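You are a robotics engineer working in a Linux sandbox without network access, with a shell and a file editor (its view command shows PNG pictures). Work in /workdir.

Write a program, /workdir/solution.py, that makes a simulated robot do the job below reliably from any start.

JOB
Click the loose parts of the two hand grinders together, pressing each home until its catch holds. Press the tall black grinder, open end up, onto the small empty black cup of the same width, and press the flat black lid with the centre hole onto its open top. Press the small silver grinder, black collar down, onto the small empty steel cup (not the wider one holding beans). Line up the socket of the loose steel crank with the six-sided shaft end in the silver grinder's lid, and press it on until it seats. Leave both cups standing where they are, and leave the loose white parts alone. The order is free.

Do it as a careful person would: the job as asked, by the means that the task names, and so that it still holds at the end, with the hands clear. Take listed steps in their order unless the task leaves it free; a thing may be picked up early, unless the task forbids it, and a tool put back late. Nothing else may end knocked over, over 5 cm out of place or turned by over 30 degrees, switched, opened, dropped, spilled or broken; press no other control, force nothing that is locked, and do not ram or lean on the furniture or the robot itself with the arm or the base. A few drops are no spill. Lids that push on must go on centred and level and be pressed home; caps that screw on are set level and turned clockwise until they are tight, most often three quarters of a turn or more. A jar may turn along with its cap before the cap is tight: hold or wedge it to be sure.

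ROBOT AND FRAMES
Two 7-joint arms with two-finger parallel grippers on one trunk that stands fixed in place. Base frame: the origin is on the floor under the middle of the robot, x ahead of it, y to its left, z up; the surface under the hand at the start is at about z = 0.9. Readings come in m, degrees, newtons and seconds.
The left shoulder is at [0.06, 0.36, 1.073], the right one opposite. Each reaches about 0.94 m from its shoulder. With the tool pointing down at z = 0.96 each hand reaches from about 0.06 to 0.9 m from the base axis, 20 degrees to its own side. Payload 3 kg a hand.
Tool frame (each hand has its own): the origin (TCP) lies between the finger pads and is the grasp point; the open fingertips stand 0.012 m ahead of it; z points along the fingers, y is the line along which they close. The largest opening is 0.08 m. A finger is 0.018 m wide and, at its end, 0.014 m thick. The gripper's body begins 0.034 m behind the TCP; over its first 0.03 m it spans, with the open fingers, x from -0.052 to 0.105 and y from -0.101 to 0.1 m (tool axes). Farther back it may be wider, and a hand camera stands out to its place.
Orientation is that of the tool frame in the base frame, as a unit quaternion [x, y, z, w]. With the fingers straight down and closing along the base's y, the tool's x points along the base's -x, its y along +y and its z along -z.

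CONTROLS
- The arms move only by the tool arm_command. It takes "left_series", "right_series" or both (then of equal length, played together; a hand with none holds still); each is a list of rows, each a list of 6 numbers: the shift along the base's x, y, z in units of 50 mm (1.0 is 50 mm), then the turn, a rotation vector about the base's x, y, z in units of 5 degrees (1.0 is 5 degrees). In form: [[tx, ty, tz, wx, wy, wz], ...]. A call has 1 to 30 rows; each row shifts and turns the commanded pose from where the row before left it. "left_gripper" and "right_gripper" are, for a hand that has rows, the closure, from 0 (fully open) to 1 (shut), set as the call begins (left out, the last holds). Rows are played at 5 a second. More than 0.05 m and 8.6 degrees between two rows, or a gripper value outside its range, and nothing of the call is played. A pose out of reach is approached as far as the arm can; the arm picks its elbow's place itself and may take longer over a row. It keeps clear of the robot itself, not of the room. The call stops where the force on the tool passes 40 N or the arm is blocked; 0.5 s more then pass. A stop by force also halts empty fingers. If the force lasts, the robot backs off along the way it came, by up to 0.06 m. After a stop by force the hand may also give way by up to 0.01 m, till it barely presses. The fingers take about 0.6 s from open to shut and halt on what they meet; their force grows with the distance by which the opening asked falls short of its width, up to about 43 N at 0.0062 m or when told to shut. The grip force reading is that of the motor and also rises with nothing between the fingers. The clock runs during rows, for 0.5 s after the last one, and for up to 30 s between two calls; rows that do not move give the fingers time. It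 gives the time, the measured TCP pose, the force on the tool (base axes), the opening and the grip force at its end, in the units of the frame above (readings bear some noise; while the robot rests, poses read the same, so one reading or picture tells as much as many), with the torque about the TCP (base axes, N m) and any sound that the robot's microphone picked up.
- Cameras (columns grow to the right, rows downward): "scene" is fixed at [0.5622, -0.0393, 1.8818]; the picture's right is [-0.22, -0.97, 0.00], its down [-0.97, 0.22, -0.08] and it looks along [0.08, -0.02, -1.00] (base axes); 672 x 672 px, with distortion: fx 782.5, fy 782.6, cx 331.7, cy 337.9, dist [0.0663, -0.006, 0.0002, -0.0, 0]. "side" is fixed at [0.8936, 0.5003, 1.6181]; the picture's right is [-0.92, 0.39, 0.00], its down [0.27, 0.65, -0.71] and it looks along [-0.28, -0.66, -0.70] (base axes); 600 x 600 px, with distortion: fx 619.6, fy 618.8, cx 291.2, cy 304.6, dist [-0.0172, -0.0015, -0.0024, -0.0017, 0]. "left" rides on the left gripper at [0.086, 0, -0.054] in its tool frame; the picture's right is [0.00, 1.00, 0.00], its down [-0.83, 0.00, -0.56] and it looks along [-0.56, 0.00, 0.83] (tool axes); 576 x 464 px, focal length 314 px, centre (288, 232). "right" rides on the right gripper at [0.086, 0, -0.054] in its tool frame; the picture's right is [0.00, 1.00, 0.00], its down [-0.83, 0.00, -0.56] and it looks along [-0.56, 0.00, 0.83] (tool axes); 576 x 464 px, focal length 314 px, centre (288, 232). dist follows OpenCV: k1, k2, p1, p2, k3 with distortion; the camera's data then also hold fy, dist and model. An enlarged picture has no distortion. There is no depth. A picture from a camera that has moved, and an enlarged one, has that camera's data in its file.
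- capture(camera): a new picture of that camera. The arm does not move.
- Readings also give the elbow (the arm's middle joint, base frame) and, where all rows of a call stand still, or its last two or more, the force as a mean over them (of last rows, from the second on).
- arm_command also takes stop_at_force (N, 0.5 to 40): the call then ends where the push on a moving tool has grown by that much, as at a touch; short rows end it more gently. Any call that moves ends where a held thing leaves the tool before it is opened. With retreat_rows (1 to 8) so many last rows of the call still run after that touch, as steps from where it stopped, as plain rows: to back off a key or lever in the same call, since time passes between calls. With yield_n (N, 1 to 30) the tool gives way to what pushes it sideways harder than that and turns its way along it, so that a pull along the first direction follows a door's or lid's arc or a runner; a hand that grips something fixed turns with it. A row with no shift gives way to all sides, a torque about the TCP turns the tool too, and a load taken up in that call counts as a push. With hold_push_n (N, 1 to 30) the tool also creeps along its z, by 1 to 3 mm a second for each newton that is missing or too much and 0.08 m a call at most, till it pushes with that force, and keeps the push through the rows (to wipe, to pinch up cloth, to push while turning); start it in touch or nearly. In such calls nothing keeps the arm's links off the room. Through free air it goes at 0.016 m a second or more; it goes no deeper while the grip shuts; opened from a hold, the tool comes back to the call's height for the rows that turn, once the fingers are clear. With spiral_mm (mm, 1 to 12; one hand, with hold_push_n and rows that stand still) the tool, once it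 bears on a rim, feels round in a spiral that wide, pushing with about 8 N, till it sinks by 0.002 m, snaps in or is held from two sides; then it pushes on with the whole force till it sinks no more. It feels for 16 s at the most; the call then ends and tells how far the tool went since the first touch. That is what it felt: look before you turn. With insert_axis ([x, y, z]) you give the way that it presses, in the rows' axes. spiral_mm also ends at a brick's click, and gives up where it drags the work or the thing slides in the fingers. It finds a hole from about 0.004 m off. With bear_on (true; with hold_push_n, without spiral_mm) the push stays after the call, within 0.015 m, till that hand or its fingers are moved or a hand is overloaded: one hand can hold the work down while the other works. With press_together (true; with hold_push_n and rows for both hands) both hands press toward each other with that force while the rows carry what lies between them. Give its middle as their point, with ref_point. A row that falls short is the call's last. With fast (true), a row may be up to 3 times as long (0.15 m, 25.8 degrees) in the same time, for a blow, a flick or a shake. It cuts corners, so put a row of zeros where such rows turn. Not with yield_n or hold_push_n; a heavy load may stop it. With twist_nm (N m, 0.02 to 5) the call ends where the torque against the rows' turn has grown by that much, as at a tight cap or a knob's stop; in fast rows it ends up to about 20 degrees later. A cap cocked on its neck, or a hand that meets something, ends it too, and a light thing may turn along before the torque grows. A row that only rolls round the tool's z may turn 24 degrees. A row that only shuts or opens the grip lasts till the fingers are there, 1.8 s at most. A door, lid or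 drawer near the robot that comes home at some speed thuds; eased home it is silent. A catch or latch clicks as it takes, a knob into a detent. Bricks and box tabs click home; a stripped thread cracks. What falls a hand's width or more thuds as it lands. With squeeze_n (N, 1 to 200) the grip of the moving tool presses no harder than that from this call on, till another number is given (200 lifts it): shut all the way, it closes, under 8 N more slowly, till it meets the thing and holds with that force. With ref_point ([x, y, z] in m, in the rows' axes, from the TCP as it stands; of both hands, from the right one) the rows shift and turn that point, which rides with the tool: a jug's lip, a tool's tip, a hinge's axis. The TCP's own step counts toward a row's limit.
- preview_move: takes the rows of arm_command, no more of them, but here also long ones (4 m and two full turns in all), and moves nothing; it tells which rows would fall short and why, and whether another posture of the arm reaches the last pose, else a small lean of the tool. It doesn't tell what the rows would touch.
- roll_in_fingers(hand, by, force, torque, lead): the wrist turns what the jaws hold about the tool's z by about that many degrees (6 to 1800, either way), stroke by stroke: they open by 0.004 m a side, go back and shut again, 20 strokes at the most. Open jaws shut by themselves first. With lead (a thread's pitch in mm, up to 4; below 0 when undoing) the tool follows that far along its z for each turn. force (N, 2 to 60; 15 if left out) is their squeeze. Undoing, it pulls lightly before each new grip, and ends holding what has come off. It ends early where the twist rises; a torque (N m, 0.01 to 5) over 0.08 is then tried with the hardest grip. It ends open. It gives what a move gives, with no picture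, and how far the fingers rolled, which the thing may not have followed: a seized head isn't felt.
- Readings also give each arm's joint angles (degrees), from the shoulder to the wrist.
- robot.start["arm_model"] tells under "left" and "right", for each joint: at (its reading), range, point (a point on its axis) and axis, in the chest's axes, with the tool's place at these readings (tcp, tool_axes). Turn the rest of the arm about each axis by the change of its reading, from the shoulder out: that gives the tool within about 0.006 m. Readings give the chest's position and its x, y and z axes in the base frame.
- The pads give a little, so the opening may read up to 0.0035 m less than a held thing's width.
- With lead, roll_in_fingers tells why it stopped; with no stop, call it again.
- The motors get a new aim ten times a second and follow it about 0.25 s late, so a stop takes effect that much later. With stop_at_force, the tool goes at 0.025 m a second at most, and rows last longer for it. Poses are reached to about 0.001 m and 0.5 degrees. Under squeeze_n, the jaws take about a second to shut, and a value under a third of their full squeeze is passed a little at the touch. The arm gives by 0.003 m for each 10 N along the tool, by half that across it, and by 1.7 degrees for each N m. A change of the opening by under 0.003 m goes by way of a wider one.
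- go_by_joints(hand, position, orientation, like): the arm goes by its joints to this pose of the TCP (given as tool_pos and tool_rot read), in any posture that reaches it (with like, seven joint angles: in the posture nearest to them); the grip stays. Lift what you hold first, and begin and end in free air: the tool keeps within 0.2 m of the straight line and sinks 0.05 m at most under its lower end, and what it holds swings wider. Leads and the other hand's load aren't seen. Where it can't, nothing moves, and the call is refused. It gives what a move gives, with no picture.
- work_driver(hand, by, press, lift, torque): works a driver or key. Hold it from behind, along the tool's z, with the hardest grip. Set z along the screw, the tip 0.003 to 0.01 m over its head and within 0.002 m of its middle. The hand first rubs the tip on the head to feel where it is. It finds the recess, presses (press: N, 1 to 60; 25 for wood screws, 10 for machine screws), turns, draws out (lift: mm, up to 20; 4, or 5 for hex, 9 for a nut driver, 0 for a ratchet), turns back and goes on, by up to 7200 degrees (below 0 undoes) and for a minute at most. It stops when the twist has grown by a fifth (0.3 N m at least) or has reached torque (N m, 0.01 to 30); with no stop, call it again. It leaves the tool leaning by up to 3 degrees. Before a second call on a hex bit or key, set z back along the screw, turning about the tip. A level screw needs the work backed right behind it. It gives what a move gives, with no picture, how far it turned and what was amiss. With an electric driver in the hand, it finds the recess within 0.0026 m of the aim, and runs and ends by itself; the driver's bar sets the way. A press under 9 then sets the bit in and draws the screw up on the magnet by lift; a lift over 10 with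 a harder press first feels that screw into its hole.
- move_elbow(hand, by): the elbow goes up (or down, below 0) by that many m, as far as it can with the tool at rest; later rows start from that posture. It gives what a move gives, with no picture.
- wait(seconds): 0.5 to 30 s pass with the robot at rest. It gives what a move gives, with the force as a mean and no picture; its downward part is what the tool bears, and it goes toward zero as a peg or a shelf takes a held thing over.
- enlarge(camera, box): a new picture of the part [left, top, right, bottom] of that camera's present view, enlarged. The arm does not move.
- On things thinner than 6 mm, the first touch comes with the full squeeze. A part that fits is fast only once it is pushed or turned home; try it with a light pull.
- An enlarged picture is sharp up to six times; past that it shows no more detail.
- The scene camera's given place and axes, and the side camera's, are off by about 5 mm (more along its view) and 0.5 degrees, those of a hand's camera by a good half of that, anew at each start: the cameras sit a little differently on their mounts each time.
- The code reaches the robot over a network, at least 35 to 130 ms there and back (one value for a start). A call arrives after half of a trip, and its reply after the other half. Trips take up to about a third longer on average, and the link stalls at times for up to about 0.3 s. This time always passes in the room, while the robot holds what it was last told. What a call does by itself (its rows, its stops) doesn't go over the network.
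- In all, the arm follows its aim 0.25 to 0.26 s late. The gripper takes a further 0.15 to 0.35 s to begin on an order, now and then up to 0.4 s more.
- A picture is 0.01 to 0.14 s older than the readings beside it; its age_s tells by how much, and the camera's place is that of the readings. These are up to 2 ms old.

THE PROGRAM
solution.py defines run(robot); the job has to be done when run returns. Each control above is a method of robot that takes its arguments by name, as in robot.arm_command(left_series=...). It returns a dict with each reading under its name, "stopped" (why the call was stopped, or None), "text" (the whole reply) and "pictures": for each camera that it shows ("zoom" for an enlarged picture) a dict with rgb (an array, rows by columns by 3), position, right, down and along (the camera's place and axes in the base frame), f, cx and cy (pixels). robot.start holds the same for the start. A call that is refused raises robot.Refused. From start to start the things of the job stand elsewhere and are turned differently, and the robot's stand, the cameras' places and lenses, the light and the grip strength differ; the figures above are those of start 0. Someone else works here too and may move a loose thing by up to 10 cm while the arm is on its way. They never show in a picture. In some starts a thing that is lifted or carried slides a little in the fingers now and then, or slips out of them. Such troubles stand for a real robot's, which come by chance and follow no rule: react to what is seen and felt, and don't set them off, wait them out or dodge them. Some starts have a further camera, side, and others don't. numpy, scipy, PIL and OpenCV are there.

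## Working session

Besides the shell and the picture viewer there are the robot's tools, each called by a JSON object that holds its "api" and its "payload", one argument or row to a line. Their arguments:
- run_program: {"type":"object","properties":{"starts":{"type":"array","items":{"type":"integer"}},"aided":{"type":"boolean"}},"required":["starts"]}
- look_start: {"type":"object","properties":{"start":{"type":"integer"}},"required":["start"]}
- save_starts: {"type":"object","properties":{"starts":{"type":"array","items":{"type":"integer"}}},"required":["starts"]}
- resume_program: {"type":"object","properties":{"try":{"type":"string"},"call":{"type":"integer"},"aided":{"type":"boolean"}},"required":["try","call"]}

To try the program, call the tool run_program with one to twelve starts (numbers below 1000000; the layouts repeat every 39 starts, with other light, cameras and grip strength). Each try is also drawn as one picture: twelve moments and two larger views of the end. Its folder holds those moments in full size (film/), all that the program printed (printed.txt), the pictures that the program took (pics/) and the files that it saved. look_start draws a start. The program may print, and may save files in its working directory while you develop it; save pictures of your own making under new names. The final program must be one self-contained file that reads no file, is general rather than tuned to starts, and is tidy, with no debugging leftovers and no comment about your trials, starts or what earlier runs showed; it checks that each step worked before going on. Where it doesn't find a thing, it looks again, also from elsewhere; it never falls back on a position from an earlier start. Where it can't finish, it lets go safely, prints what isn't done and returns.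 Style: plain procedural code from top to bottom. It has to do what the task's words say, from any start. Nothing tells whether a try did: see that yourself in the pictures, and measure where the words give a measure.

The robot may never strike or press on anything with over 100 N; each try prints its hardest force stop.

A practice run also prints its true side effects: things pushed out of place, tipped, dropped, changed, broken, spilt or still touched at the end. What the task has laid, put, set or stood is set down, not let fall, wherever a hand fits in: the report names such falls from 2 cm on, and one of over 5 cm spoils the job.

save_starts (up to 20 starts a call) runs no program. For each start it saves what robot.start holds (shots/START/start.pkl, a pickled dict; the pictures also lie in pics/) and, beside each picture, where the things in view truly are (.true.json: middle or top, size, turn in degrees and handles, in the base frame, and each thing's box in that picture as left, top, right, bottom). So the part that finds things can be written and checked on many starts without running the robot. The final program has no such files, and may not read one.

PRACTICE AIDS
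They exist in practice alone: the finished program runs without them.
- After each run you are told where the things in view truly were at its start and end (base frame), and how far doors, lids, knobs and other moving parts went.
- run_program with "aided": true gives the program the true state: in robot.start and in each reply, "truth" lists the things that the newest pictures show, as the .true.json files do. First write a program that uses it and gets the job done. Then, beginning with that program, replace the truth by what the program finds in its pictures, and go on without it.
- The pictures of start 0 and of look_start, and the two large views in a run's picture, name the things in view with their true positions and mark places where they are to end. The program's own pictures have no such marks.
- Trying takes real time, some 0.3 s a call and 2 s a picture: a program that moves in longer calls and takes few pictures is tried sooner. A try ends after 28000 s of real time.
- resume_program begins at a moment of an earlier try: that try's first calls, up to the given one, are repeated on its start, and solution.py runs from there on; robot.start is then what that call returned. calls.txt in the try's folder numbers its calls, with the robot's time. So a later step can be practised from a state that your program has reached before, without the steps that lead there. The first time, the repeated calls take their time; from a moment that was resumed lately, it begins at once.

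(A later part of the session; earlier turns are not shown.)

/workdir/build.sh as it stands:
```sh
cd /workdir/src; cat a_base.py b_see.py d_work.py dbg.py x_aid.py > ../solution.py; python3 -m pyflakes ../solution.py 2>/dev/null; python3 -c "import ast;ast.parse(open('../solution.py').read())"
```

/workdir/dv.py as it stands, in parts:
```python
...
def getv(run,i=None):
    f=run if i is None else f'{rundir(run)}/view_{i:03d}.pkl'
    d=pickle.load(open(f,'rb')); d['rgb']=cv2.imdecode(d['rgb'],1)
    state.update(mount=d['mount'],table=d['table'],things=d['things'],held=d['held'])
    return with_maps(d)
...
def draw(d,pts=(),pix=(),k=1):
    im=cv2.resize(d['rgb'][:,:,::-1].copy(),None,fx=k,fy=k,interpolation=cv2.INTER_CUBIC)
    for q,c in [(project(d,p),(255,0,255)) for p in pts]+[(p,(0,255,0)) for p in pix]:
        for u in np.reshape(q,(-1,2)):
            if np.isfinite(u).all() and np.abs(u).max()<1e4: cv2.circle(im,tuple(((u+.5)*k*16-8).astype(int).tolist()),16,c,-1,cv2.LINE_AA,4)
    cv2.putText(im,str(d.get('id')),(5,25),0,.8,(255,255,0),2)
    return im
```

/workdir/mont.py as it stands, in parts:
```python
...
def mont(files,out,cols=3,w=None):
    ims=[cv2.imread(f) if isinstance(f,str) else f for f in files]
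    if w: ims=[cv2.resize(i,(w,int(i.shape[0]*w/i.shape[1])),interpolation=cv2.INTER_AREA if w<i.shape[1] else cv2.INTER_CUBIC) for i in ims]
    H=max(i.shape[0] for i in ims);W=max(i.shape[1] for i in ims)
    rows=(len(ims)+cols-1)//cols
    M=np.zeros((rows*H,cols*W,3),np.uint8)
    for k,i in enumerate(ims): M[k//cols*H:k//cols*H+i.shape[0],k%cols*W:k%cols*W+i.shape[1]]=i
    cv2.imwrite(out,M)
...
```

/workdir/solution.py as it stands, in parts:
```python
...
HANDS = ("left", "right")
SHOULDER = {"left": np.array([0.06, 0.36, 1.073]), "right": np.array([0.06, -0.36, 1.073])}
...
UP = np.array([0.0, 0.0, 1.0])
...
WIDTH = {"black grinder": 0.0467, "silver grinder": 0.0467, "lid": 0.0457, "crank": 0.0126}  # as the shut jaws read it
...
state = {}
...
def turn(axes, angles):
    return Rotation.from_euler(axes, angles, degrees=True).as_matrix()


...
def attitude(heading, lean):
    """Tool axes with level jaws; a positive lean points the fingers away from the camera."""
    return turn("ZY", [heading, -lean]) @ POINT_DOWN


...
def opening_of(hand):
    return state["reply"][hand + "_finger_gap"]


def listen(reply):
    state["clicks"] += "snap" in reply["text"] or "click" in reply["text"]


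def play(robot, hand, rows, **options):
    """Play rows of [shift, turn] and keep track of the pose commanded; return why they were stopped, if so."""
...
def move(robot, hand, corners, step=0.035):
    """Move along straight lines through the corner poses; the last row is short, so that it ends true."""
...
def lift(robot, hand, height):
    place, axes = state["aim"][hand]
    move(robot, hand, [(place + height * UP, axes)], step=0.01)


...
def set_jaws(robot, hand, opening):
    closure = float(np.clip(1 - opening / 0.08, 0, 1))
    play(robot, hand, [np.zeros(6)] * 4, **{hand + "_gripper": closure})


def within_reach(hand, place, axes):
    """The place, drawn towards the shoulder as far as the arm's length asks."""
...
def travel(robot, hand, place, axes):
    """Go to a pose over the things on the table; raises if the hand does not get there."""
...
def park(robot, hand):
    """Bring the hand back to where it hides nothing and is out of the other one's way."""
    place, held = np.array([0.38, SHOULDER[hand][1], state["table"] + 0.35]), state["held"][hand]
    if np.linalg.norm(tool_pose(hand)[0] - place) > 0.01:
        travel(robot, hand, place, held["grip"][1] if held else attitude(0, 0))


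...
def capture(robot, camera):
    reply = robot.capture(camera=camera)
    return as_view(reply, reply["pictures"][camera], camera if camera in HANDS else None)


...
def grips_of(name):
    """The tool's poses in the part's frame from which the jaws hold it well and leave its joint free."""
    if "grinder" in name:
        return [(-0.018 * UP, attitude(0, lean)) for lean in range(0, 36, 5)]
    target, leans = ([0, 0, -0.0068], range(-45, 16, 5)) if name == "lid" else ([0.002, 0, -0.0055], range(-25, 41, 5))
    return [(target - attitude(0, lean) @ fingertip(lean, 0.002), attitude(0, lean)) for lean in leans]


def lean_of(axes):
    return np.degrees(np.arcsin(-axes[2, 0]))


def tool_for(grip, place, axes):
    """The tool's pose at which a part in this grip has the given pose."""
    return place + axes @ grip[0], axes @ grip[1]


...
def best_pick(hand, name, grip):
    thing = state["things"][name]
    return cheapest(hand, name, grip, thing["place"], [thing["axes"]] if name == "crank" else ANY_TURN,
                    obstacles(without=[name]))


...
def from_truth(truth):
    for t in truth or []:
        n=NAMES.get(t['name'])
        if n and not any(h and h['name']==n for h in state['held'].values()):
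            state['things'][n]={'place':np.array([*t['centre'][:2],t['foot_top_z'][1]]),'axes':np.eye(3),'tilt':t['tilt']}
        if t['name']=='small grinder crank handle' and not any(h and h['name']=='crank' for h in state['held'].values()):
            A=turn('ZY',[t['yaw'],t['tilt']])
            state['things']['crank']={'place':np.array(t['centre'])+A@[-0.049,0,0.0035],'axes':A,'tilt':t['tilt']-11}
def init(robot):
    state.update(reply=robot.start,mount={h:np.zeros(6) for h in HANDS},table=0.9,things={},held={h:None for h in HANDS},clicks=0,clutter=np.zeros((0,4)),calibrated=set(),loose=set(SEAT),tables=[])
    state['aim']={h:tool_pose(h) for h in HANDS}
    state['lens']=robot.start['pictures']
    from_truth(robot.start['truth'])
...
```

View /workdir/start0/pics/000_side.png

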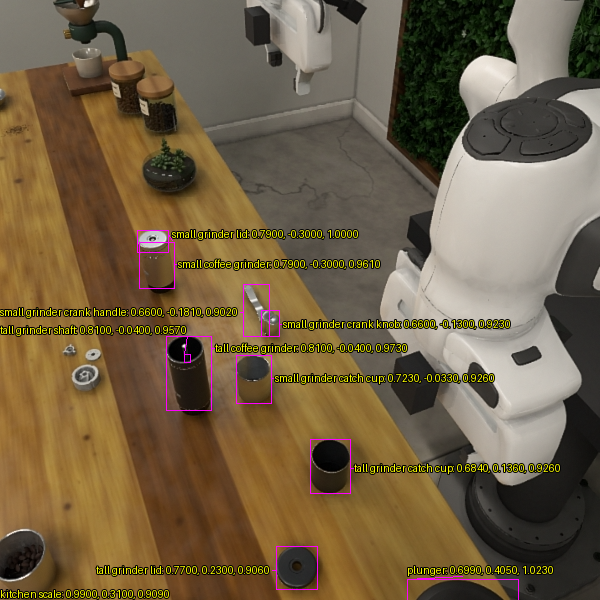

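```bash
cd /workdir; ls runs; ls runs/019_start7 start0/pics shots/0 shots/0/pics; cat runs/019_start7/printed.txt | grep '^Q'; cat shots/0/pics/000_scene.true.json | head -c 3000
```

```text
002_start0
003_start0
004_start0
005_start1
006_start0
007_start0
008_start0
009_start0
010_start1
010_start11
010_start14
010_start2
011_start14
012_start14
013_start14
014_start14
015_start14
016_start14
017_start0
018_start14
018_start2
019_start0
019_start1
019_start2
019_start3
019_start4
019_start6
019_start7
019_start8
runs/019_start7:
calls.txt
film.png
printed.txt
solution.py

shots/0:
pics
start.pkl

shots/0/pics:
000_left.json
000_left.png
000_left.true.json
000_right.json
000_right.png
000_right.true.json
000_scene.json
000_scene.png
000_scene.true.json
000_side.json
000_side.png
000_side.true.json

start0/pics:
000_left.json
000_left.png
000_right.json
000_right.png
000_scene.json
000_scene.png
000_side.json
000_side.png
Q black  30 lift [-1, 0, -29] 1 | carry [-1, 0, -30] 0 | back OUT at [-0.001 -0.001  0.084] | [([0.81, 0.01, 0.973], 87.0, 0)][0.81  0.01  1.022]
Q lid -20 lift [0, 0, 0] 0 | carry OUT at [-0.02  -0.008  0.167] | [][0.77  0.28  0.913]
Q silver 5 lift [0, 0, 0] 1 | carry [0, 0, -1] 1 | back [0, -1, 0] 1
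Q crank 0 lift OUT at [-0.001  0.     0.03 ] | [][ 0.66   -0.178   0.9152]
{"time_s": 0.0, "things": [{"name": "tall grinder catch cup", "centre": [0.684, 0.136, 0.926], "size": [0.047, 0.047, 0.052], "yaw": -163.0, "tilt": 0, "foot_top_z": [0.9, 0.952], "box": [157, 307, 204, 348]}, {"name": "tall coffee grinder", "centre": [0.81, -0.04, 0.973], "size": [0.047, 0.047, 0.1], "yaw": 90.0, "tilt": 0, "foot_top_z": [0.923, 1.022], "box": [274, 156, 318, 218]}, {"name": "small grinder catch cup", "centre": [0.723, -0.033, 0.926], "size": [0.047, 0.047, 0.052], "yaw": 100.0, "tilt": 0, "foot_top_z": [0.9, 0.952], "box": [289, 245, 328, 289]}, {"name": "small grinder hex drive", "centre": [0.79, -0.3, 0.998], "size": [0.006, 0.006, 0.014], "yaw": 90.0, "tilt": 0, "foot_top_z": [0.991, 1.004], "box": [518, 145, 524, 151]}, {"name": "plunger", "centre": [0.699, 0.405, 1.023], "size": [0.098, 0.098, 0.202], "yaw": 110.0, "tilt": 0, "foot_top_z": [0.922, 1.124], "handles": [[0.699, 0.405, 1.116]]}, {"name": "coffee press", "centre": [0.69, 0.43, 0.986], "size": [0.154, 0.096, 0.173], "yaw": 110.0, "tilt": 0, "foot_top_z": [0.9, 1.073], "handles": [[0.666, 0.496, 0.995]]}, {"name": "tall grinder lid", "centre": [0.77, 0.23, 0.906], "size": [0.047, 0.047, 0.013], "yaw": 90.0, "tilt": 0, "foot_top_z": [0.9, 0.913], "box": [76, 260, 115, 299]}, {"name": "small grinder lid", "centre": [0.79, -0.3, 1.0], "size": [0.047, 0.047, 0.013], "yaw": 90.0, "tilt": 0, "foot_top_z": [0.993, 1.007], "box": [500, 126, 543, 169]}, {"name": "small grinder crank handle", "centre": [0.66, -0.181, 0.902], "size": [0.111, 0.017, 0.022], "yaw": 90.0, "tilt": 11, "foot_top_z": [0.88, 0.924], "box": [403, 277, 479, 306]}, {"name": "small grinder crank knob", "centre": [0.66, -0.13, 0.923], "handles": [[0.66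, -0.13, 0.924]], "moves": "turns", "axis": [0.0, 0.2, 0.98], "pivot": [0.66, -0.134, 0.904], "now": -0.0, "shut_open": [0.0, 360.0], "box": [384, 288, 409, 311]}, {"name": "small coffee grinder", "centre": [0.79, -0.3, 0.961], "size": [0.047, 0.047, 0.076], "yaw": 90.0, "tilt": 0, "foot_top_z": [0.923, 0.999], "box": [487, 140, 535, 187]}, {"name": "tall grinder shaft", "centre": [0.81, -0.04, 0.957], "moves": "turns", "axis": [0.0, 0.0, -1.0], "pivot": [0.81, -0.04, 0.906], "now": -0.0, "shut_open": [0.0, 360.0], "box": [293, 180, 299, 191]}, {"name": "tall grinder ring burr", "centre": [0.81, -0.04, 0.918], "size": [0.038, 0.038, 0.015], "yaw": 90.0, "tilt": 180, "foot_top_z": [0.91, 0.925], "box": [288, 187, 307, 194]}, {"name": "kitchen scale", "centre": [0.99, 0.31, 0.909], "size": [0.17, 0.22, 0.018], "yaw": 90.0, "tilt": 0, "foot_top_z": [0.9, 0.918], "box": [-16, 25, 77, 213]}]}
```

View /workdir/runs/019_start7/film.png

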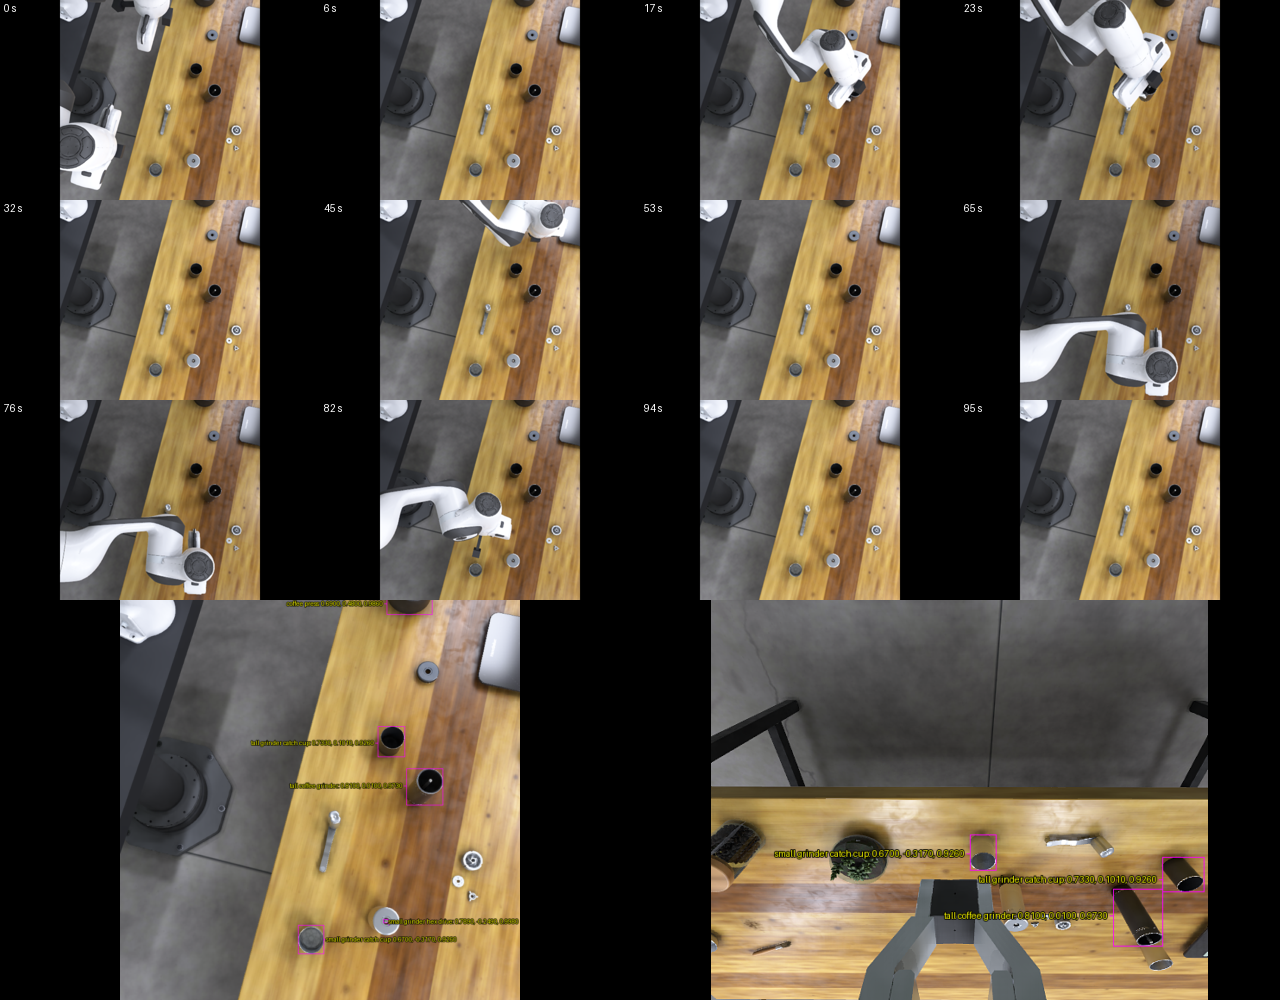

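View /workdir/runs/019_start1/film.png

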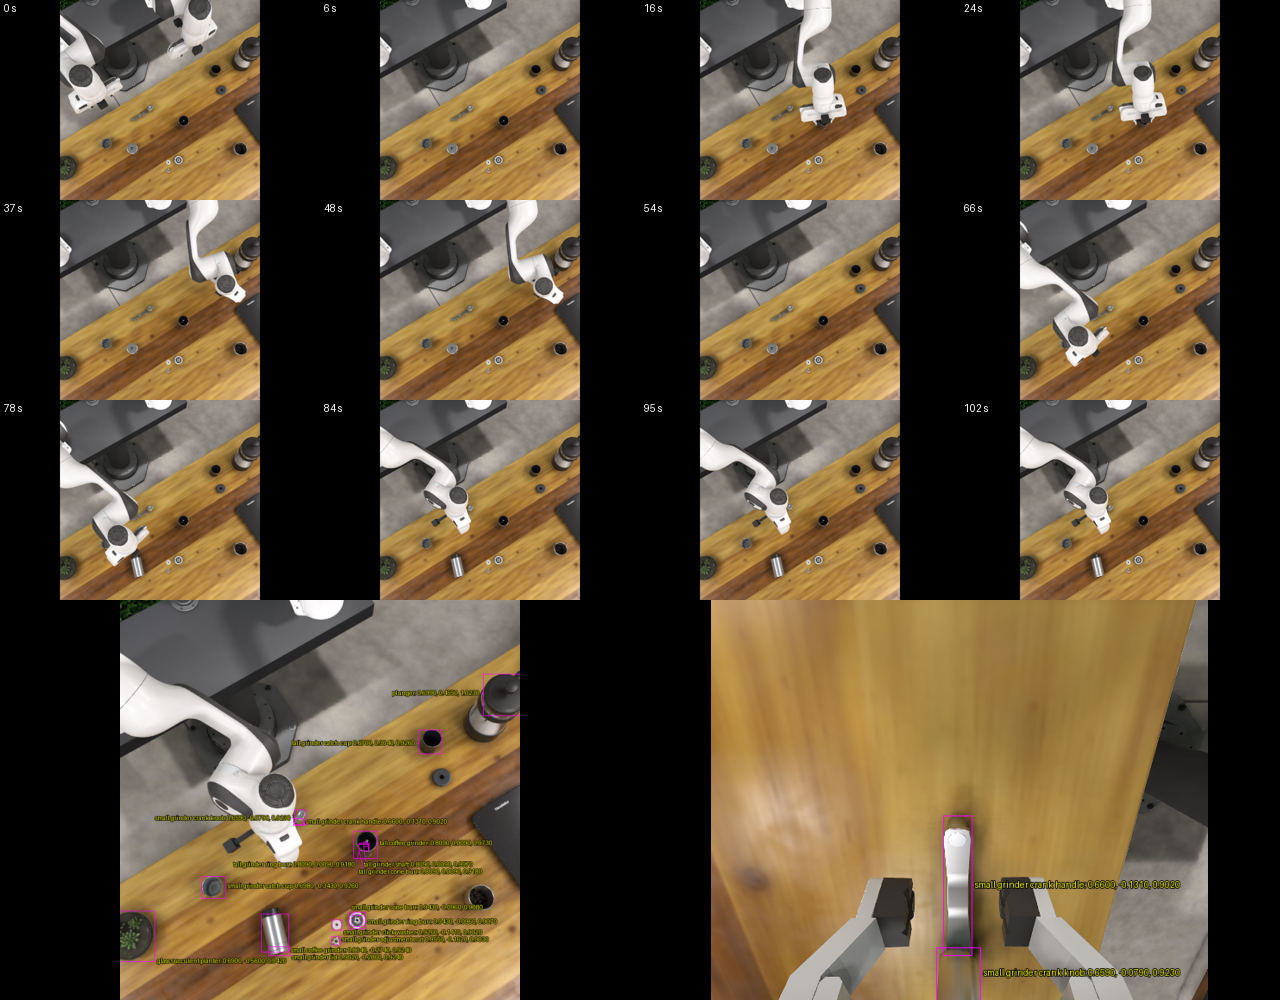

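```bash
cd /workdir; for s in 0 1 2 3 4 6 7 8; do echo == $s; grep '^Q' runs/019_start$s/printed.txt; done; grep -v '^Q' runs/019_start0/printed.txt | tail -32 | cut -c1-260
```

```text
== 0
Q black  35 lift [0, 1, -1] 0 | carry [0, 1, -1] 0 | back [0, 1, -1] 0
Q lid -20 lift [0, 0, 0] 0 | carry [-1, 0, 0] 0 | back [0, 0, -1] 0
Q silver 0 lift [0, 0, 0] 0 | carry [0, 0, -1] 0 | back [0, 1, 0] 0
Q crank 0 lift [0, -1, 0] 11 | carry [0, 0, 0] 11 | back [1, 0, 0] 11
== 1
Q black  30 lift [0, -1, -1] 0 | carry [0, 0, 0] 0 | back [0, 0, 0] 0
Q lid -20 lift [0, 1, 0] 0 | carry [0, 0, -1] 0 | back OUT at [-0.001 -0.001  0.021] | [][0.77  0.28  0.913]
Q silver 5 lift [1, 0, 0] 0 | carry [0, 0, 0] 0 | back [0, 0, -1] 0
Q crank 0 lift [0, 0, 0] 11 | carry [0, 0, 0] 11 | back [0, 0, 0] 11
== 2
Q black  10 lift [0, 0, 0] 0 | carry [0, 0, 0] 0 | back [0, -1, -1] 0
Q lid -20 lift [0, 0, 0] 0 | carry [-2, 2, -2] 2 | back [-1, 2, -2] 2
Q silver 0 lift [0, 0, -1] 0 | carry [0, 0, 0] 0 | back [0, 0, -1] 0
Q crank 0 lift [0, 0, 1] 11 | carry [0, -1, -2] 14 | back [0, -1, -2] 14
== 3
Q black  15 lift [0, 0, -1] 0 | carry [0, 1, -1] 0 | back [0, 0, -1] 0
Q lid -20 lift [0, 0, 0] 0 | carry [0, 0, 0] 0 | back [0, 0, 0] 0
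Q silver 0 lift [0, -1, 0] 0 | carry [0, -1, 0] 0 | back [0, -1, -1] 0
Q crank 0 lift [0, 0, 0] 11 | carry [0, 0, 0] 11 | back [0, 0, 0] 11
== 4
Q black  15 lift [0, -1, 0] 0 | carry [0, -1, 0] 0 | back [0, 0, -1] 0
Q lid -20 lift [-1, 1, 0] 0 | carry [0, 0, 0] 0 | back [0, 0, -1] 0
Q silver 0 lift [0, -1, 0] 1 | carry [0, -1, -1] 1 | back [0, 0, 0] 1
Q crank 0 lift OUT at [0.    0.001 0.031] | [][ 0.61   -0.178   0.9152]
== 6
Q black  10 lift [0, 0, -1] 0 | carry [0, 0, -1] 0 | back [0, 0, -1] 0
Q lid -20 lift [0, 0, 0] 0 | carry [1, -1, 0] 0 | back [0, 0, -1] 0
Q silver 0 lift [1, -1, 0] 1 | carry [1, -1, -1] 1 | back [1, -1, -1] 1
Q crank 0 lift [0, 0, 1] 11 | carry [0, 0, 0] 11 | back [0, -1, 0] 11
== 7
Q black  30 lift [-1, 0, -29] 1 | carry [-1, 0, -30] 0 | back OUT at [-0.001 -0.001  0.084] | [([0.81, 0.01, 0.973], 87.0, 0)][0.81  0.01  1.022]
Q lid -20 lift [0, 0, 0] 0 | carry OUT at [-0.02  -0.008  0.167] | [][0.77  0.28  0.913]
Q silver 5 lift [0, 0, 0] 1 | carry [0, 0, -1] 1 | back [0, -1, 0] 1
Q crank 0 lift OUT at [-0.001  0.     0.03 ] | [][ 0.66   -0.178   0.9152]
== 8
Q black  10 lift [0, 0, -1] 0 | carry [0, 0, 0] 0 | back [0, -1, 0] 0
Q lid -20 lift [0, 0, 0] 0 | carry [0, -1, -1] 0 | back [0, 0, -1] 0
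Q silver 0 lift [0, 0, 0] 0 | carry [0, 0, 0] 0 | back [0, 0, -1] 0
Q crank 0 lift [0, 0, 1] 11 | carry [0, -1, 1] 11 | back [0, 0, 0] 11
36.0 l 0.771 0.2318 0.9647 [-96.1  -0.   20. ] F 1.2 0.6 0.1 T 0.02 -0.01 0.01 g 0.0666 e [ 0.7 -0.7 -0.2]   
37.8 l 0.7709 0.2318 0.9648 [-96.1  -0.   20. ] F -0.4 0.7 1.2 T 0.0 -0.02 0.01 g 0.0657 e [ 0.3 -0.4 -0. ] {'left_gripper': 0.17875000000000008}  
39.9 l 0.77 0.2331 0.9198 [-96.1  -0.   20. ] F -0.7 -0.5 0.2 T -0.02 0.03 0.0 g 0.0657 e [-0.3  0.6 -0.1]   
41.6 l 0.77 0.2331 0.9197 [-96.1  -0.   20. ] F -1.0 -0.1 0.0 T 0.02 -0.03 0.04 g 0.0455 e [-0.2  0.4 -0.1] {'left_gripper': 1.0}  
43.4 l 0.7704 0.2328 0.95 [-96.1  -0.   20. ] F 0.6 -1.2 0.0 T -0.01 0.01 0.03 g 0.0455 e [0.1 0.3 0.1]   
46.0 l 0.6698 0.1829 1.0897 [-96.1  -0.   20. ] F -0.9 -0.2 -0.6 T -0.01 0.0 0.02 g 0.0455 e [-0.5  0.4 -0.2]   
48.8 l 0.771 0.2332 0.9406 [-96.1  -0.   20. ] F 0.2 0.7 0.0 T 0.0 -0.02 0.01 g 0.0455 e [0.7 0.7 0.7]   
52.0 l 0.7704 0.2329 0.9193 [-96.1  -0.   20. ] F 0.4 -0.1 0.2 T -0.02 -0.01 -0.01 g 0.0455 e [-0.2  0.1  4.1] {'stop_at_force': 3} stopped in row 13 (left hand): the force on the tool changed by as much as was asked; the commanded pose now lies on the row's l
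53.7 l 0.7704 0.2329 0.9193 [-96.1  -0.   20. ] F -0.1 0.4 -0.5 T 0.0 -0.01 0.0 g 0.0655 e [0. 0. 0.] {'left_gripper': 0.17875000000000008}  
55.7 l 0.7705 0.2329 0.96 [-96.1  -0.   20. ] F 0.2 -0.8 -0.6 T 0.01 -0.01 0.0 g 0.0655 e [0.1 0.  0.7]   
60.2 l 0.3799 0.3611 1.2512 [ 0.1 -0.1  0. ] F -0.4 0.3 -0.5 T -0.03 0.03 -0.01 g 0.0655 e [-0.1  1.1  1.2]   
64.5 r 0.79 -0.2983 1.0338 [0. 0. 0.] F 0.4 0.2 -0.3 T -0.02 0.02 0.03 g 0.0802 e [ 0.   1.7 -0.2]   
66.3 r 0.7899 -0.2983 1.0338 [-0.  0.  0.] F 0.0 -1.3 0.0 T 0.02 0.01 -0.03 g 0.0669 e [-0.1  1.  -0.1] {'right_gripper': 0.16625000000000012}  
68.3 r 0.7899 -0.2992 0.9892 [-0.  0.  0.] F -0.2 0.1 0.3 T 0.0 -0.02 0.0 g 0.0669 e [-0.1  0.8  0.2]   
70.0 r 0.7898 -0.2994 0.9893 [-0.  0.  0.] F -0.1 -0.4 -0.2 T 0.0 -0.03 0.0 g 0.0467 e [-0.2  0.3  0.2] {'right_gripper': 1.0}  
71.6 r 0.7898 -0.2994 1.0194 [-0.  0.  0.] F -0.9 0.9 -0.1 T -0.01 -0.04 -0.01 g 0.0467 e [-0.2  0.6  0.4]   
74.3 r 0.6905 -0.2506 1.1581 [-0.  0.  0.] F 0.1 0.8 -0.9 T 0.01 -0.01 0.02 g 0.0467 e [ 0.5 -0.6 -0.9]   
77.1 r 0.7905 -0.3 1.0095 [-0.  0.  0.] F -0.6 -0.4 -0.9 T -0.01 -0.02 0.02 g 0.0467 e [0.5 0.  0.5]   
80.3 r 0.7902 -0.3001 0.9894 [0. 0. 0.] F -0.6 -0.6 0.1 T 0.02 -0.02 -0.04 g 0.0467 e [ 0.  -0.1  5.2] {'stop_at_force': 3} stopped in row 13 (right hand): the force on the tool changed by as much as was asked; the commanded pose now lies on the row's line, as
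82.1 r 0.7902 -0.3001 0.9894 [0. 0. 0.] F 0.4 0.4 0.2 T -0.01 0.01 -0.01 g 0.0669 e [0. 0. 0.] {'right_gripper': 0.16625000000000012}  
83.8 r 0.7903 -0.3001 1.0289 [0. 0. 0.] F 0.2 0.1 0.9 T -0.01 -0.01 0.0 g 0.0669 e [ 0.1  0.  -0.5]   
88.2 r 0.66 -0.2244 0.9657 [90.   0.  11.4] F 0.3 0.5 -0.2 T 0.03 -0.02 0.03 g 0.0669 e [ 0.   0.4 -0.5]   
90.0 r 0.6599 -0.2244 0.9658 [90.   0.  11.4] F -0.3 0.2 0.3 T 0.03 0.02 -0.01 g 0.0326 e [-0.1  0.2 -0.2] {'right_gripper': 0.5925}  
92.0 r 0.6599 -0.2242 0.921 [90.   0.  11.4] F -1.7 -0.6 -0.5 T 0.0 0.05 0.01 g 0.0326 e [-0.1  0.6 -0.2]   
93.7 r 0.66 -0.2242 0.9211 [90.   0.  11.4] F 0.2 -0.2 -0.7 T -0.01 0.01 0.0 g 0.0123 e [ 0.   0.3 -0. ] {'right_gripper': 1.0}  
95.5 r 0.6603 -0.2247 0.9511 [90.   0.  11.4] F -0.9 0.6 0.4 T -0.02 -0.01 -0.02 g 0.0123 e [ 0.3  0.1 -0.1]   
98.3 r 0.5596 -0.1741 1.0918 [90.   0.  11.4] F 0.2 0.5 0.1 T -0.04 0.0 0.03 g 0.0123 e [-0.4  0.7  0.6]   
101.1 r 0.6594 -0.2254 0.9399 [90.   0.  11.4] F 0.0 0.1 -0.8 T 0.0 -0.03 0.03 g 0.0123 e [-0.6 -0.6 -1.3]   
104.2 r 0.6599 -0.2249 0.921 [90.   0.  11.4] F -0.6 0.2 0.6 T 0.01 -0.02 0.0 g 0.0123 e [0.1 0.1 5.3] {'stop_at_force': 3} stopped in row 13 (right hand): the force on the tool changed by as much as was asked; the commanded pose now lies on the row's line, as
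106.0 r 0.6599 -0.2249 0.921 [90.   0.  11.4] F -0.4 -0.2 -0.1 T 0.03 -0.01 -0.02 g 0.0321 e [0. 0. 0.] {'right_gripper': 0.5925}  
108.0 r 0.6601 -0.2255 0.961 [90.   0.  11.4] F -0.1 0.2 0.4 T 0.01 -0.06 0.04 g 0.0321 e [ 0.2 -0.6 -0. ]   
                                                                                                                                                                                                                                                                    
```

```bash
cd /workdir; cat vm.py mont.py plantest.py; ls runs/018_start2 | head -20; python3 -c "
from dv import *
ims=[]
for i in range(1,7):
    d=getv('018_start2',i); print(i,d['hand'],d['rgb'].shape,d['tool'] and d['tool'][0]); ims.append(draw(d))
mont(ims,'v/m1.png',3,600)
"
```

```text
import sys
from dev import *
from mont import mont
run=(glob.glob(f'runs/{sys.argv[1]}')+glob.glob(f'runs/{sys.argv[1]}*'))[0]
ids=[]
for a in sys.argv[4:]:
    ids+=list(range(int(a.split('-')[0]),int(a.split('-')[-1])+1))
ims=[]
for i in ids:
    f=glob.glob(f'{run}/**/view_{i:03d}.pkl',recursive=True)
    if not f: continue
    im=view(f[0])['rgb'][:,:,::-1].copy(); cv2.putText(im,str(i),(5,30),0,1,(255,255,0),2); ims.append(im)
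mont(ims,'v/m1.png',int(sys.argv[2]),int(sys.argv[3]) or None)
import sys, cv2, numpy as np
def mont(files,out,cols=3,w=None):
    ims=[cv2.imread(f) if isinstance(f,str) else f for f in files]
    if w: ims=[cv2.resize(i,(w,int(i.shape[0]*w/i.shape[1])),interpolation=cv2.INTER_AREA if w<i.shape[1] else cv2.INTER_CUBIC) for i in ims]
    H=max(i.shape[0] for i in ims);W=max(i.shape[1] for i in ims)
    rows=(len(ims)+cols-1)//cols
    M=np.zeros((rows*H,cols*W,3),np.uint8)
    for k,i in enumerate(ims): M[k//cols*H:k//cols*H+i.shape[0],k%cols*W:k%cols*W+i.shape[1]]=i
    cv2.imwrite(out,M)
if __name__=='__main__':
    mont(sys.argv[4:],sys.argv[1],int(sys.argv[2]),int(sys.argv[3]) or None)
from dv import *
import time
exec(open('src/x_aid.py').read())
def setup(k):
    state.update(mount={h:np.zeros(6) for h in HANDS},table=0.9,things={},held={h:None for h in HANDS},loose=set(SEAT))
    for f in glob.glob(f'shots/{k}/**/*.true.json',recursive=True):
        t=json.load(open(f)); from_truth(t if isinstance(t,list) else t.get('things'))
    T=state['things']
    g=T['black grinder']['place'] if 'black grinder' in T else T['silver grinder']['place']+[0.02,0.26,0]
    for n,o in (('black grinder',(0,0)),('silver grinder',(-.02,-.26)),('lid',(-.04,.27)),('crank',(-.15,-.188))):
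        T.setdefault(n,{'place':np.array([g[0]+o[0],g[1]+o[1],0.9+HEIGHT[n]]),'axes':turn('ZY',[90,11.4]) if n=='crank' else np.eye(3)})
    state['clutter']=np.array([[g[0]-0.111,g[1]+0.445,0.055,1.125],[g[0]-0.12,g[1]-0.57,0.056,0.983],[g[0]+0.24,g[1]+0.16,0.03,0.96]])
    state['ground']=[t['place'][:2] for t in T.values()]
    return len(T)==6
if __name__=='__main__':
  for k in range(20):
    if not setup(k): print(k,'missing'); continue
    out=[]; t=time.time()
    try:
        while state['loose']:
            c=next_choice(); n=c['name']; out.append(f"{n[:6]} {c['hand'][0]} {lean_of(c['grip'][1]):.0f} ({c['cost']:.0f})")
            if c['aside'] is not None: state['things'][n]={'place':c['aside'],'axes':c['put']}; out.append('ASIDE %s'%c['aside'].round(2)); continue
            state['things'][n]={'place':home_of(n),'axes':np.eye(3) if n!='crank' else c['put']}; state['loose'].remove(n)
    except RuntimeError as e: out.append(str(e))
    print(k,' | '.join(out),round(time.time()-t))
calls.txt
film.png
printed.txt
solution.py
view_001.pkl
view_002.pkl
view_003.pkl
view_004.pkl
view_005.pkl
view_006.pkl
view_007.pkl
view_008.pkl
view_009.pkl
view_010.pkl
view_011.pkl
view_012.pkl
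view_013.pkl
view_014.pkl
view_015.pkl
view_016.pkl
1 None (672, 672, 3) None
2 None (600, 600, 3) None
3 left (464, 576, 3) [0.5011 0.3613 1.2707]
4 left (464, 576, 3) [0.5981 0.0976 1.2401]
5 right (464, 576, 3) [ 0.5011 -0.3603  1.2687]
6 right (464, 576, 3) [ 0.5996 -0.0998  1.2395]
```

View /workdir/v/m1.png

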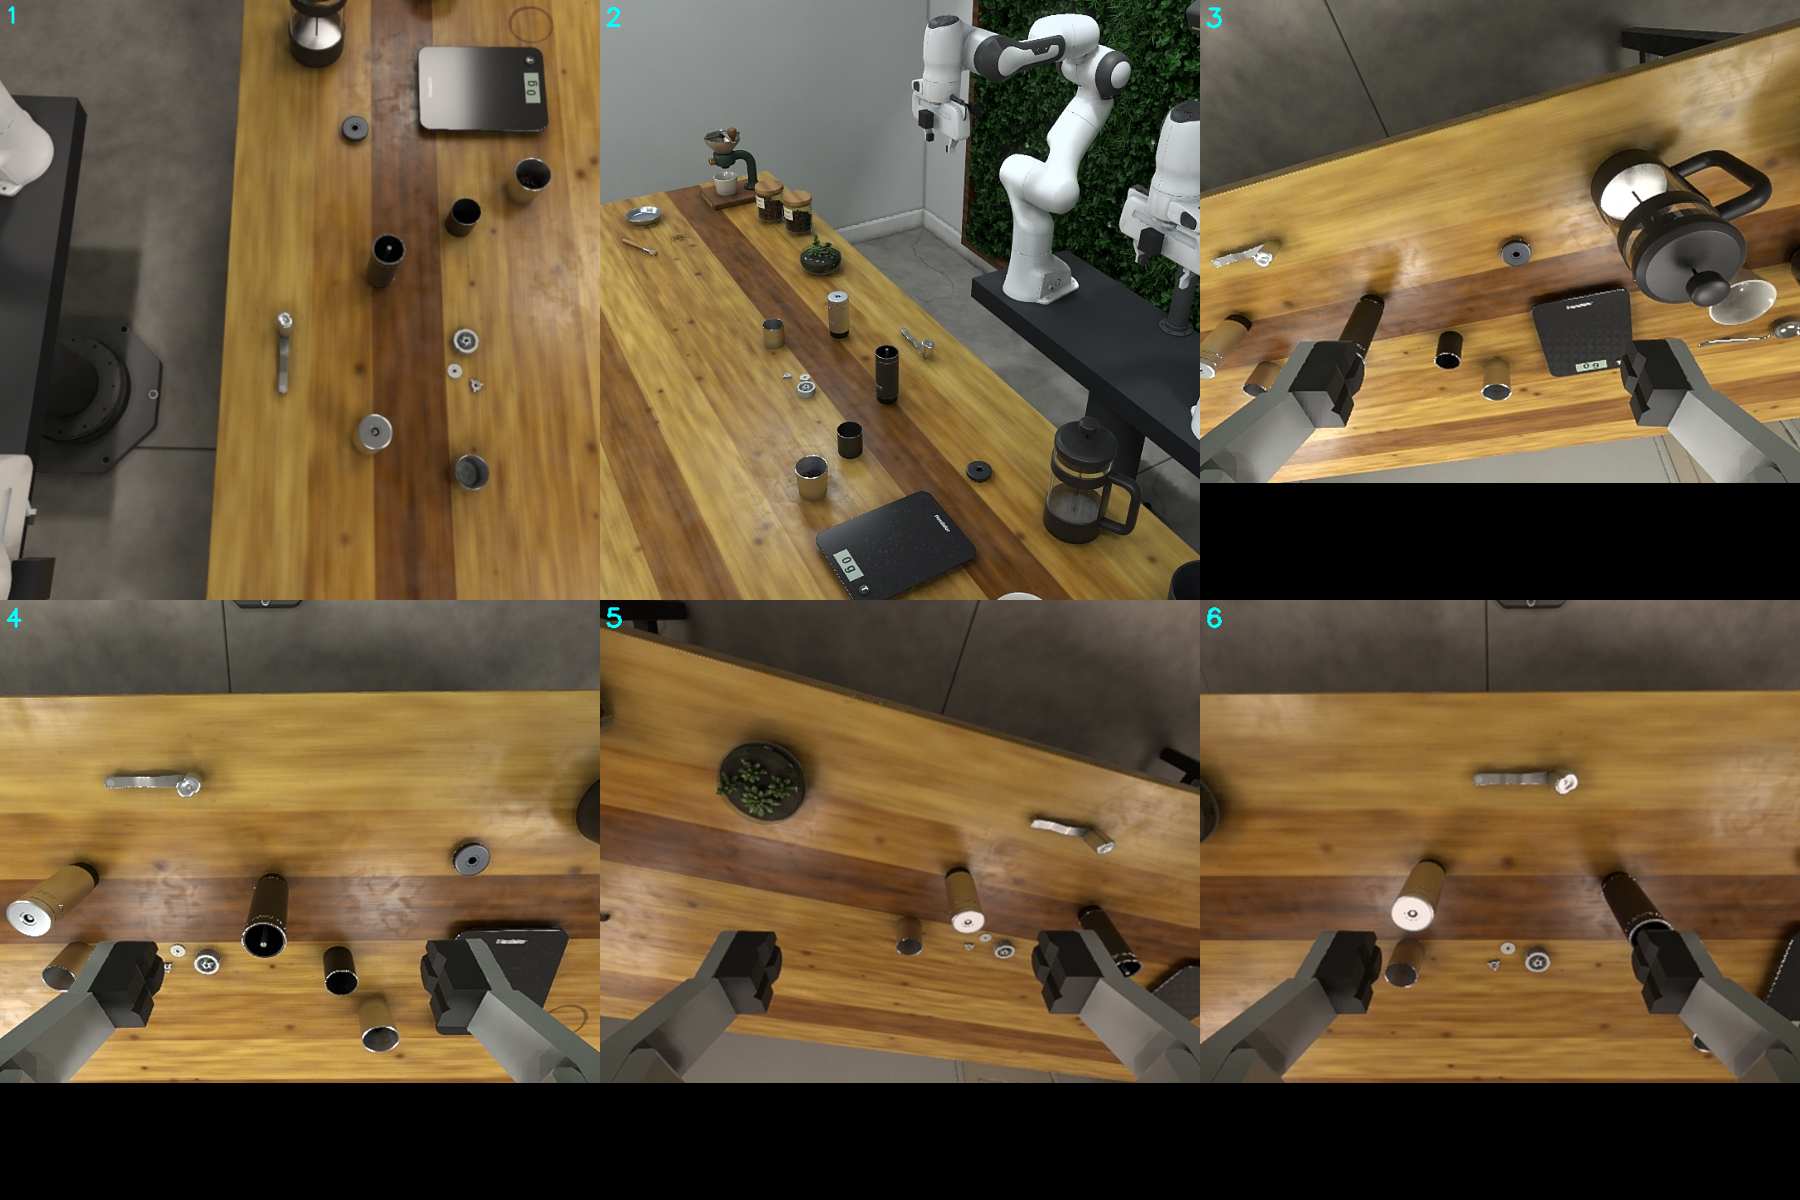

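```bash
cd /workdir; cat > src/x_t5.py <<'EOF'
DROP=True
def shots(robot):
    for h in HANDS: park(robot,h)
    for c in ('scene','side'):
        if c in state['lens']: capture(robot,c); from_truth(state['truth'])
    for h in HANDS:
        set_jaws(robot,h,0.08)
        s=np.sign(SHOULDER[h][1])
        for p,l,hd in (([0.5,0.36*s,1.25],-10,-10*s),([0.56,0.1*s,1.25],-10,0),([0.76,0.1*s,1.23],-22,180),([0.76,0.36*s,1.25],-22,-170*s)):
            A=attitude(hd,l); q=within_reach(h,np.array(p),A)
            move(robot,h,[(q,A)],step=0.045); capture(robot,h); from_truth(state['truth'])
        park(robot,h)
    print('Q views',state['n'])
def peek(robot,hand):
    r=robot.capture(camera=hand); listen(r); state['truth']=r.get('truth'); return state['truth']
def run(robot):
    init(robot)
    shots(robot)
    T=state['things']
    g=T['black grinder']['place']
    state['ground']=[t['place'][:2] for t in T.values()]
    T.setdefault('lid',{'place':np.array([g[0]-.04,g[1]+.27,0.913]),'axes':np.eye(3)})
    T.setdefault('silver grinder',{'place':np.array([g[0]-.02,g[1]-.26,1.0058]),'axes':np.eye(3)})
    T['crank']={'place':np.array([g[0]-.15,g[1]-.188,0.9152]),'axes':turn('ZY',[90,11.4])}
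    print('Q things',{n[:8]:t['place'].round(3).tolist() for n,t in T.items()})
    pickle.dump(T,open('things0.pkl','wb'))
    state['clutter']=np.array([[g[0]-0.111,g[1]+0.445,0.055,1.125],[g[0]-0.12,g[1]-0.57,0.056,0.983],[g[0]+0.24,g[1]+0.16,0.03,0.96]])
    rng=np.random.default_rng(int(g[0]*1e4+abs(g[1])*1e5+abs(T['black cup']['place'][1])*1e3))
    for name,hand,want,high in (('lid','left',-20,0.17),('crank','right',0,0.15),('black grinder','left',10,0.08),('silver grinder','right',0,0.08)) if DROP else ():
      try:
        park(robot,HANDS[hand=='left'])
        opts=[(best_pick(hand,name,gr),gr) for gr in grips_of(name)]
        (c,axes),grip=min(opts,key=lambda o:o[0][0]+0.4*abs(lean_of(o[1][1])-want))
        if axes is None: print('Q',name,'no grip'); continue
        th=T[name]; place,A=tool_for(grip,th['place'],axes)
        travel(robot,hand,place+0.045*UP,A); set_jaws(robot,hand,WIDTH[name]+0.02)
        move(robot,hand,[(place,A)],step=0.01); set_jaws(robot,hand,0)
        if opening_of(hand)<0.005: print('Q',name,'missed'); set_jaws(robot,hand,0.08); lift(robot,hand,0.1); continue
        a=rng.uniform(0,6.28); d=np.array([np.cos(a),np.sin(a),0])
        move(robot,hand,[(place+high*UP-0.02*d,A)])
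        if opening_of(hand)<0.005: print('Q',name,'slipped by itself')
        play(robot,hand,[np.r_[0.02*d,0,0,0]]*3,**{hand+'_gripper':0.0})
        lift(robot,hand,0.03)
      except Exception as e: print('Q',name,'ERR',e); break
    if DROP: shots(robot)
    print(' '*3000)
EOF
sh build.sh; cat src/x_t5.py >> solution.py
```

```text
(no output)
```

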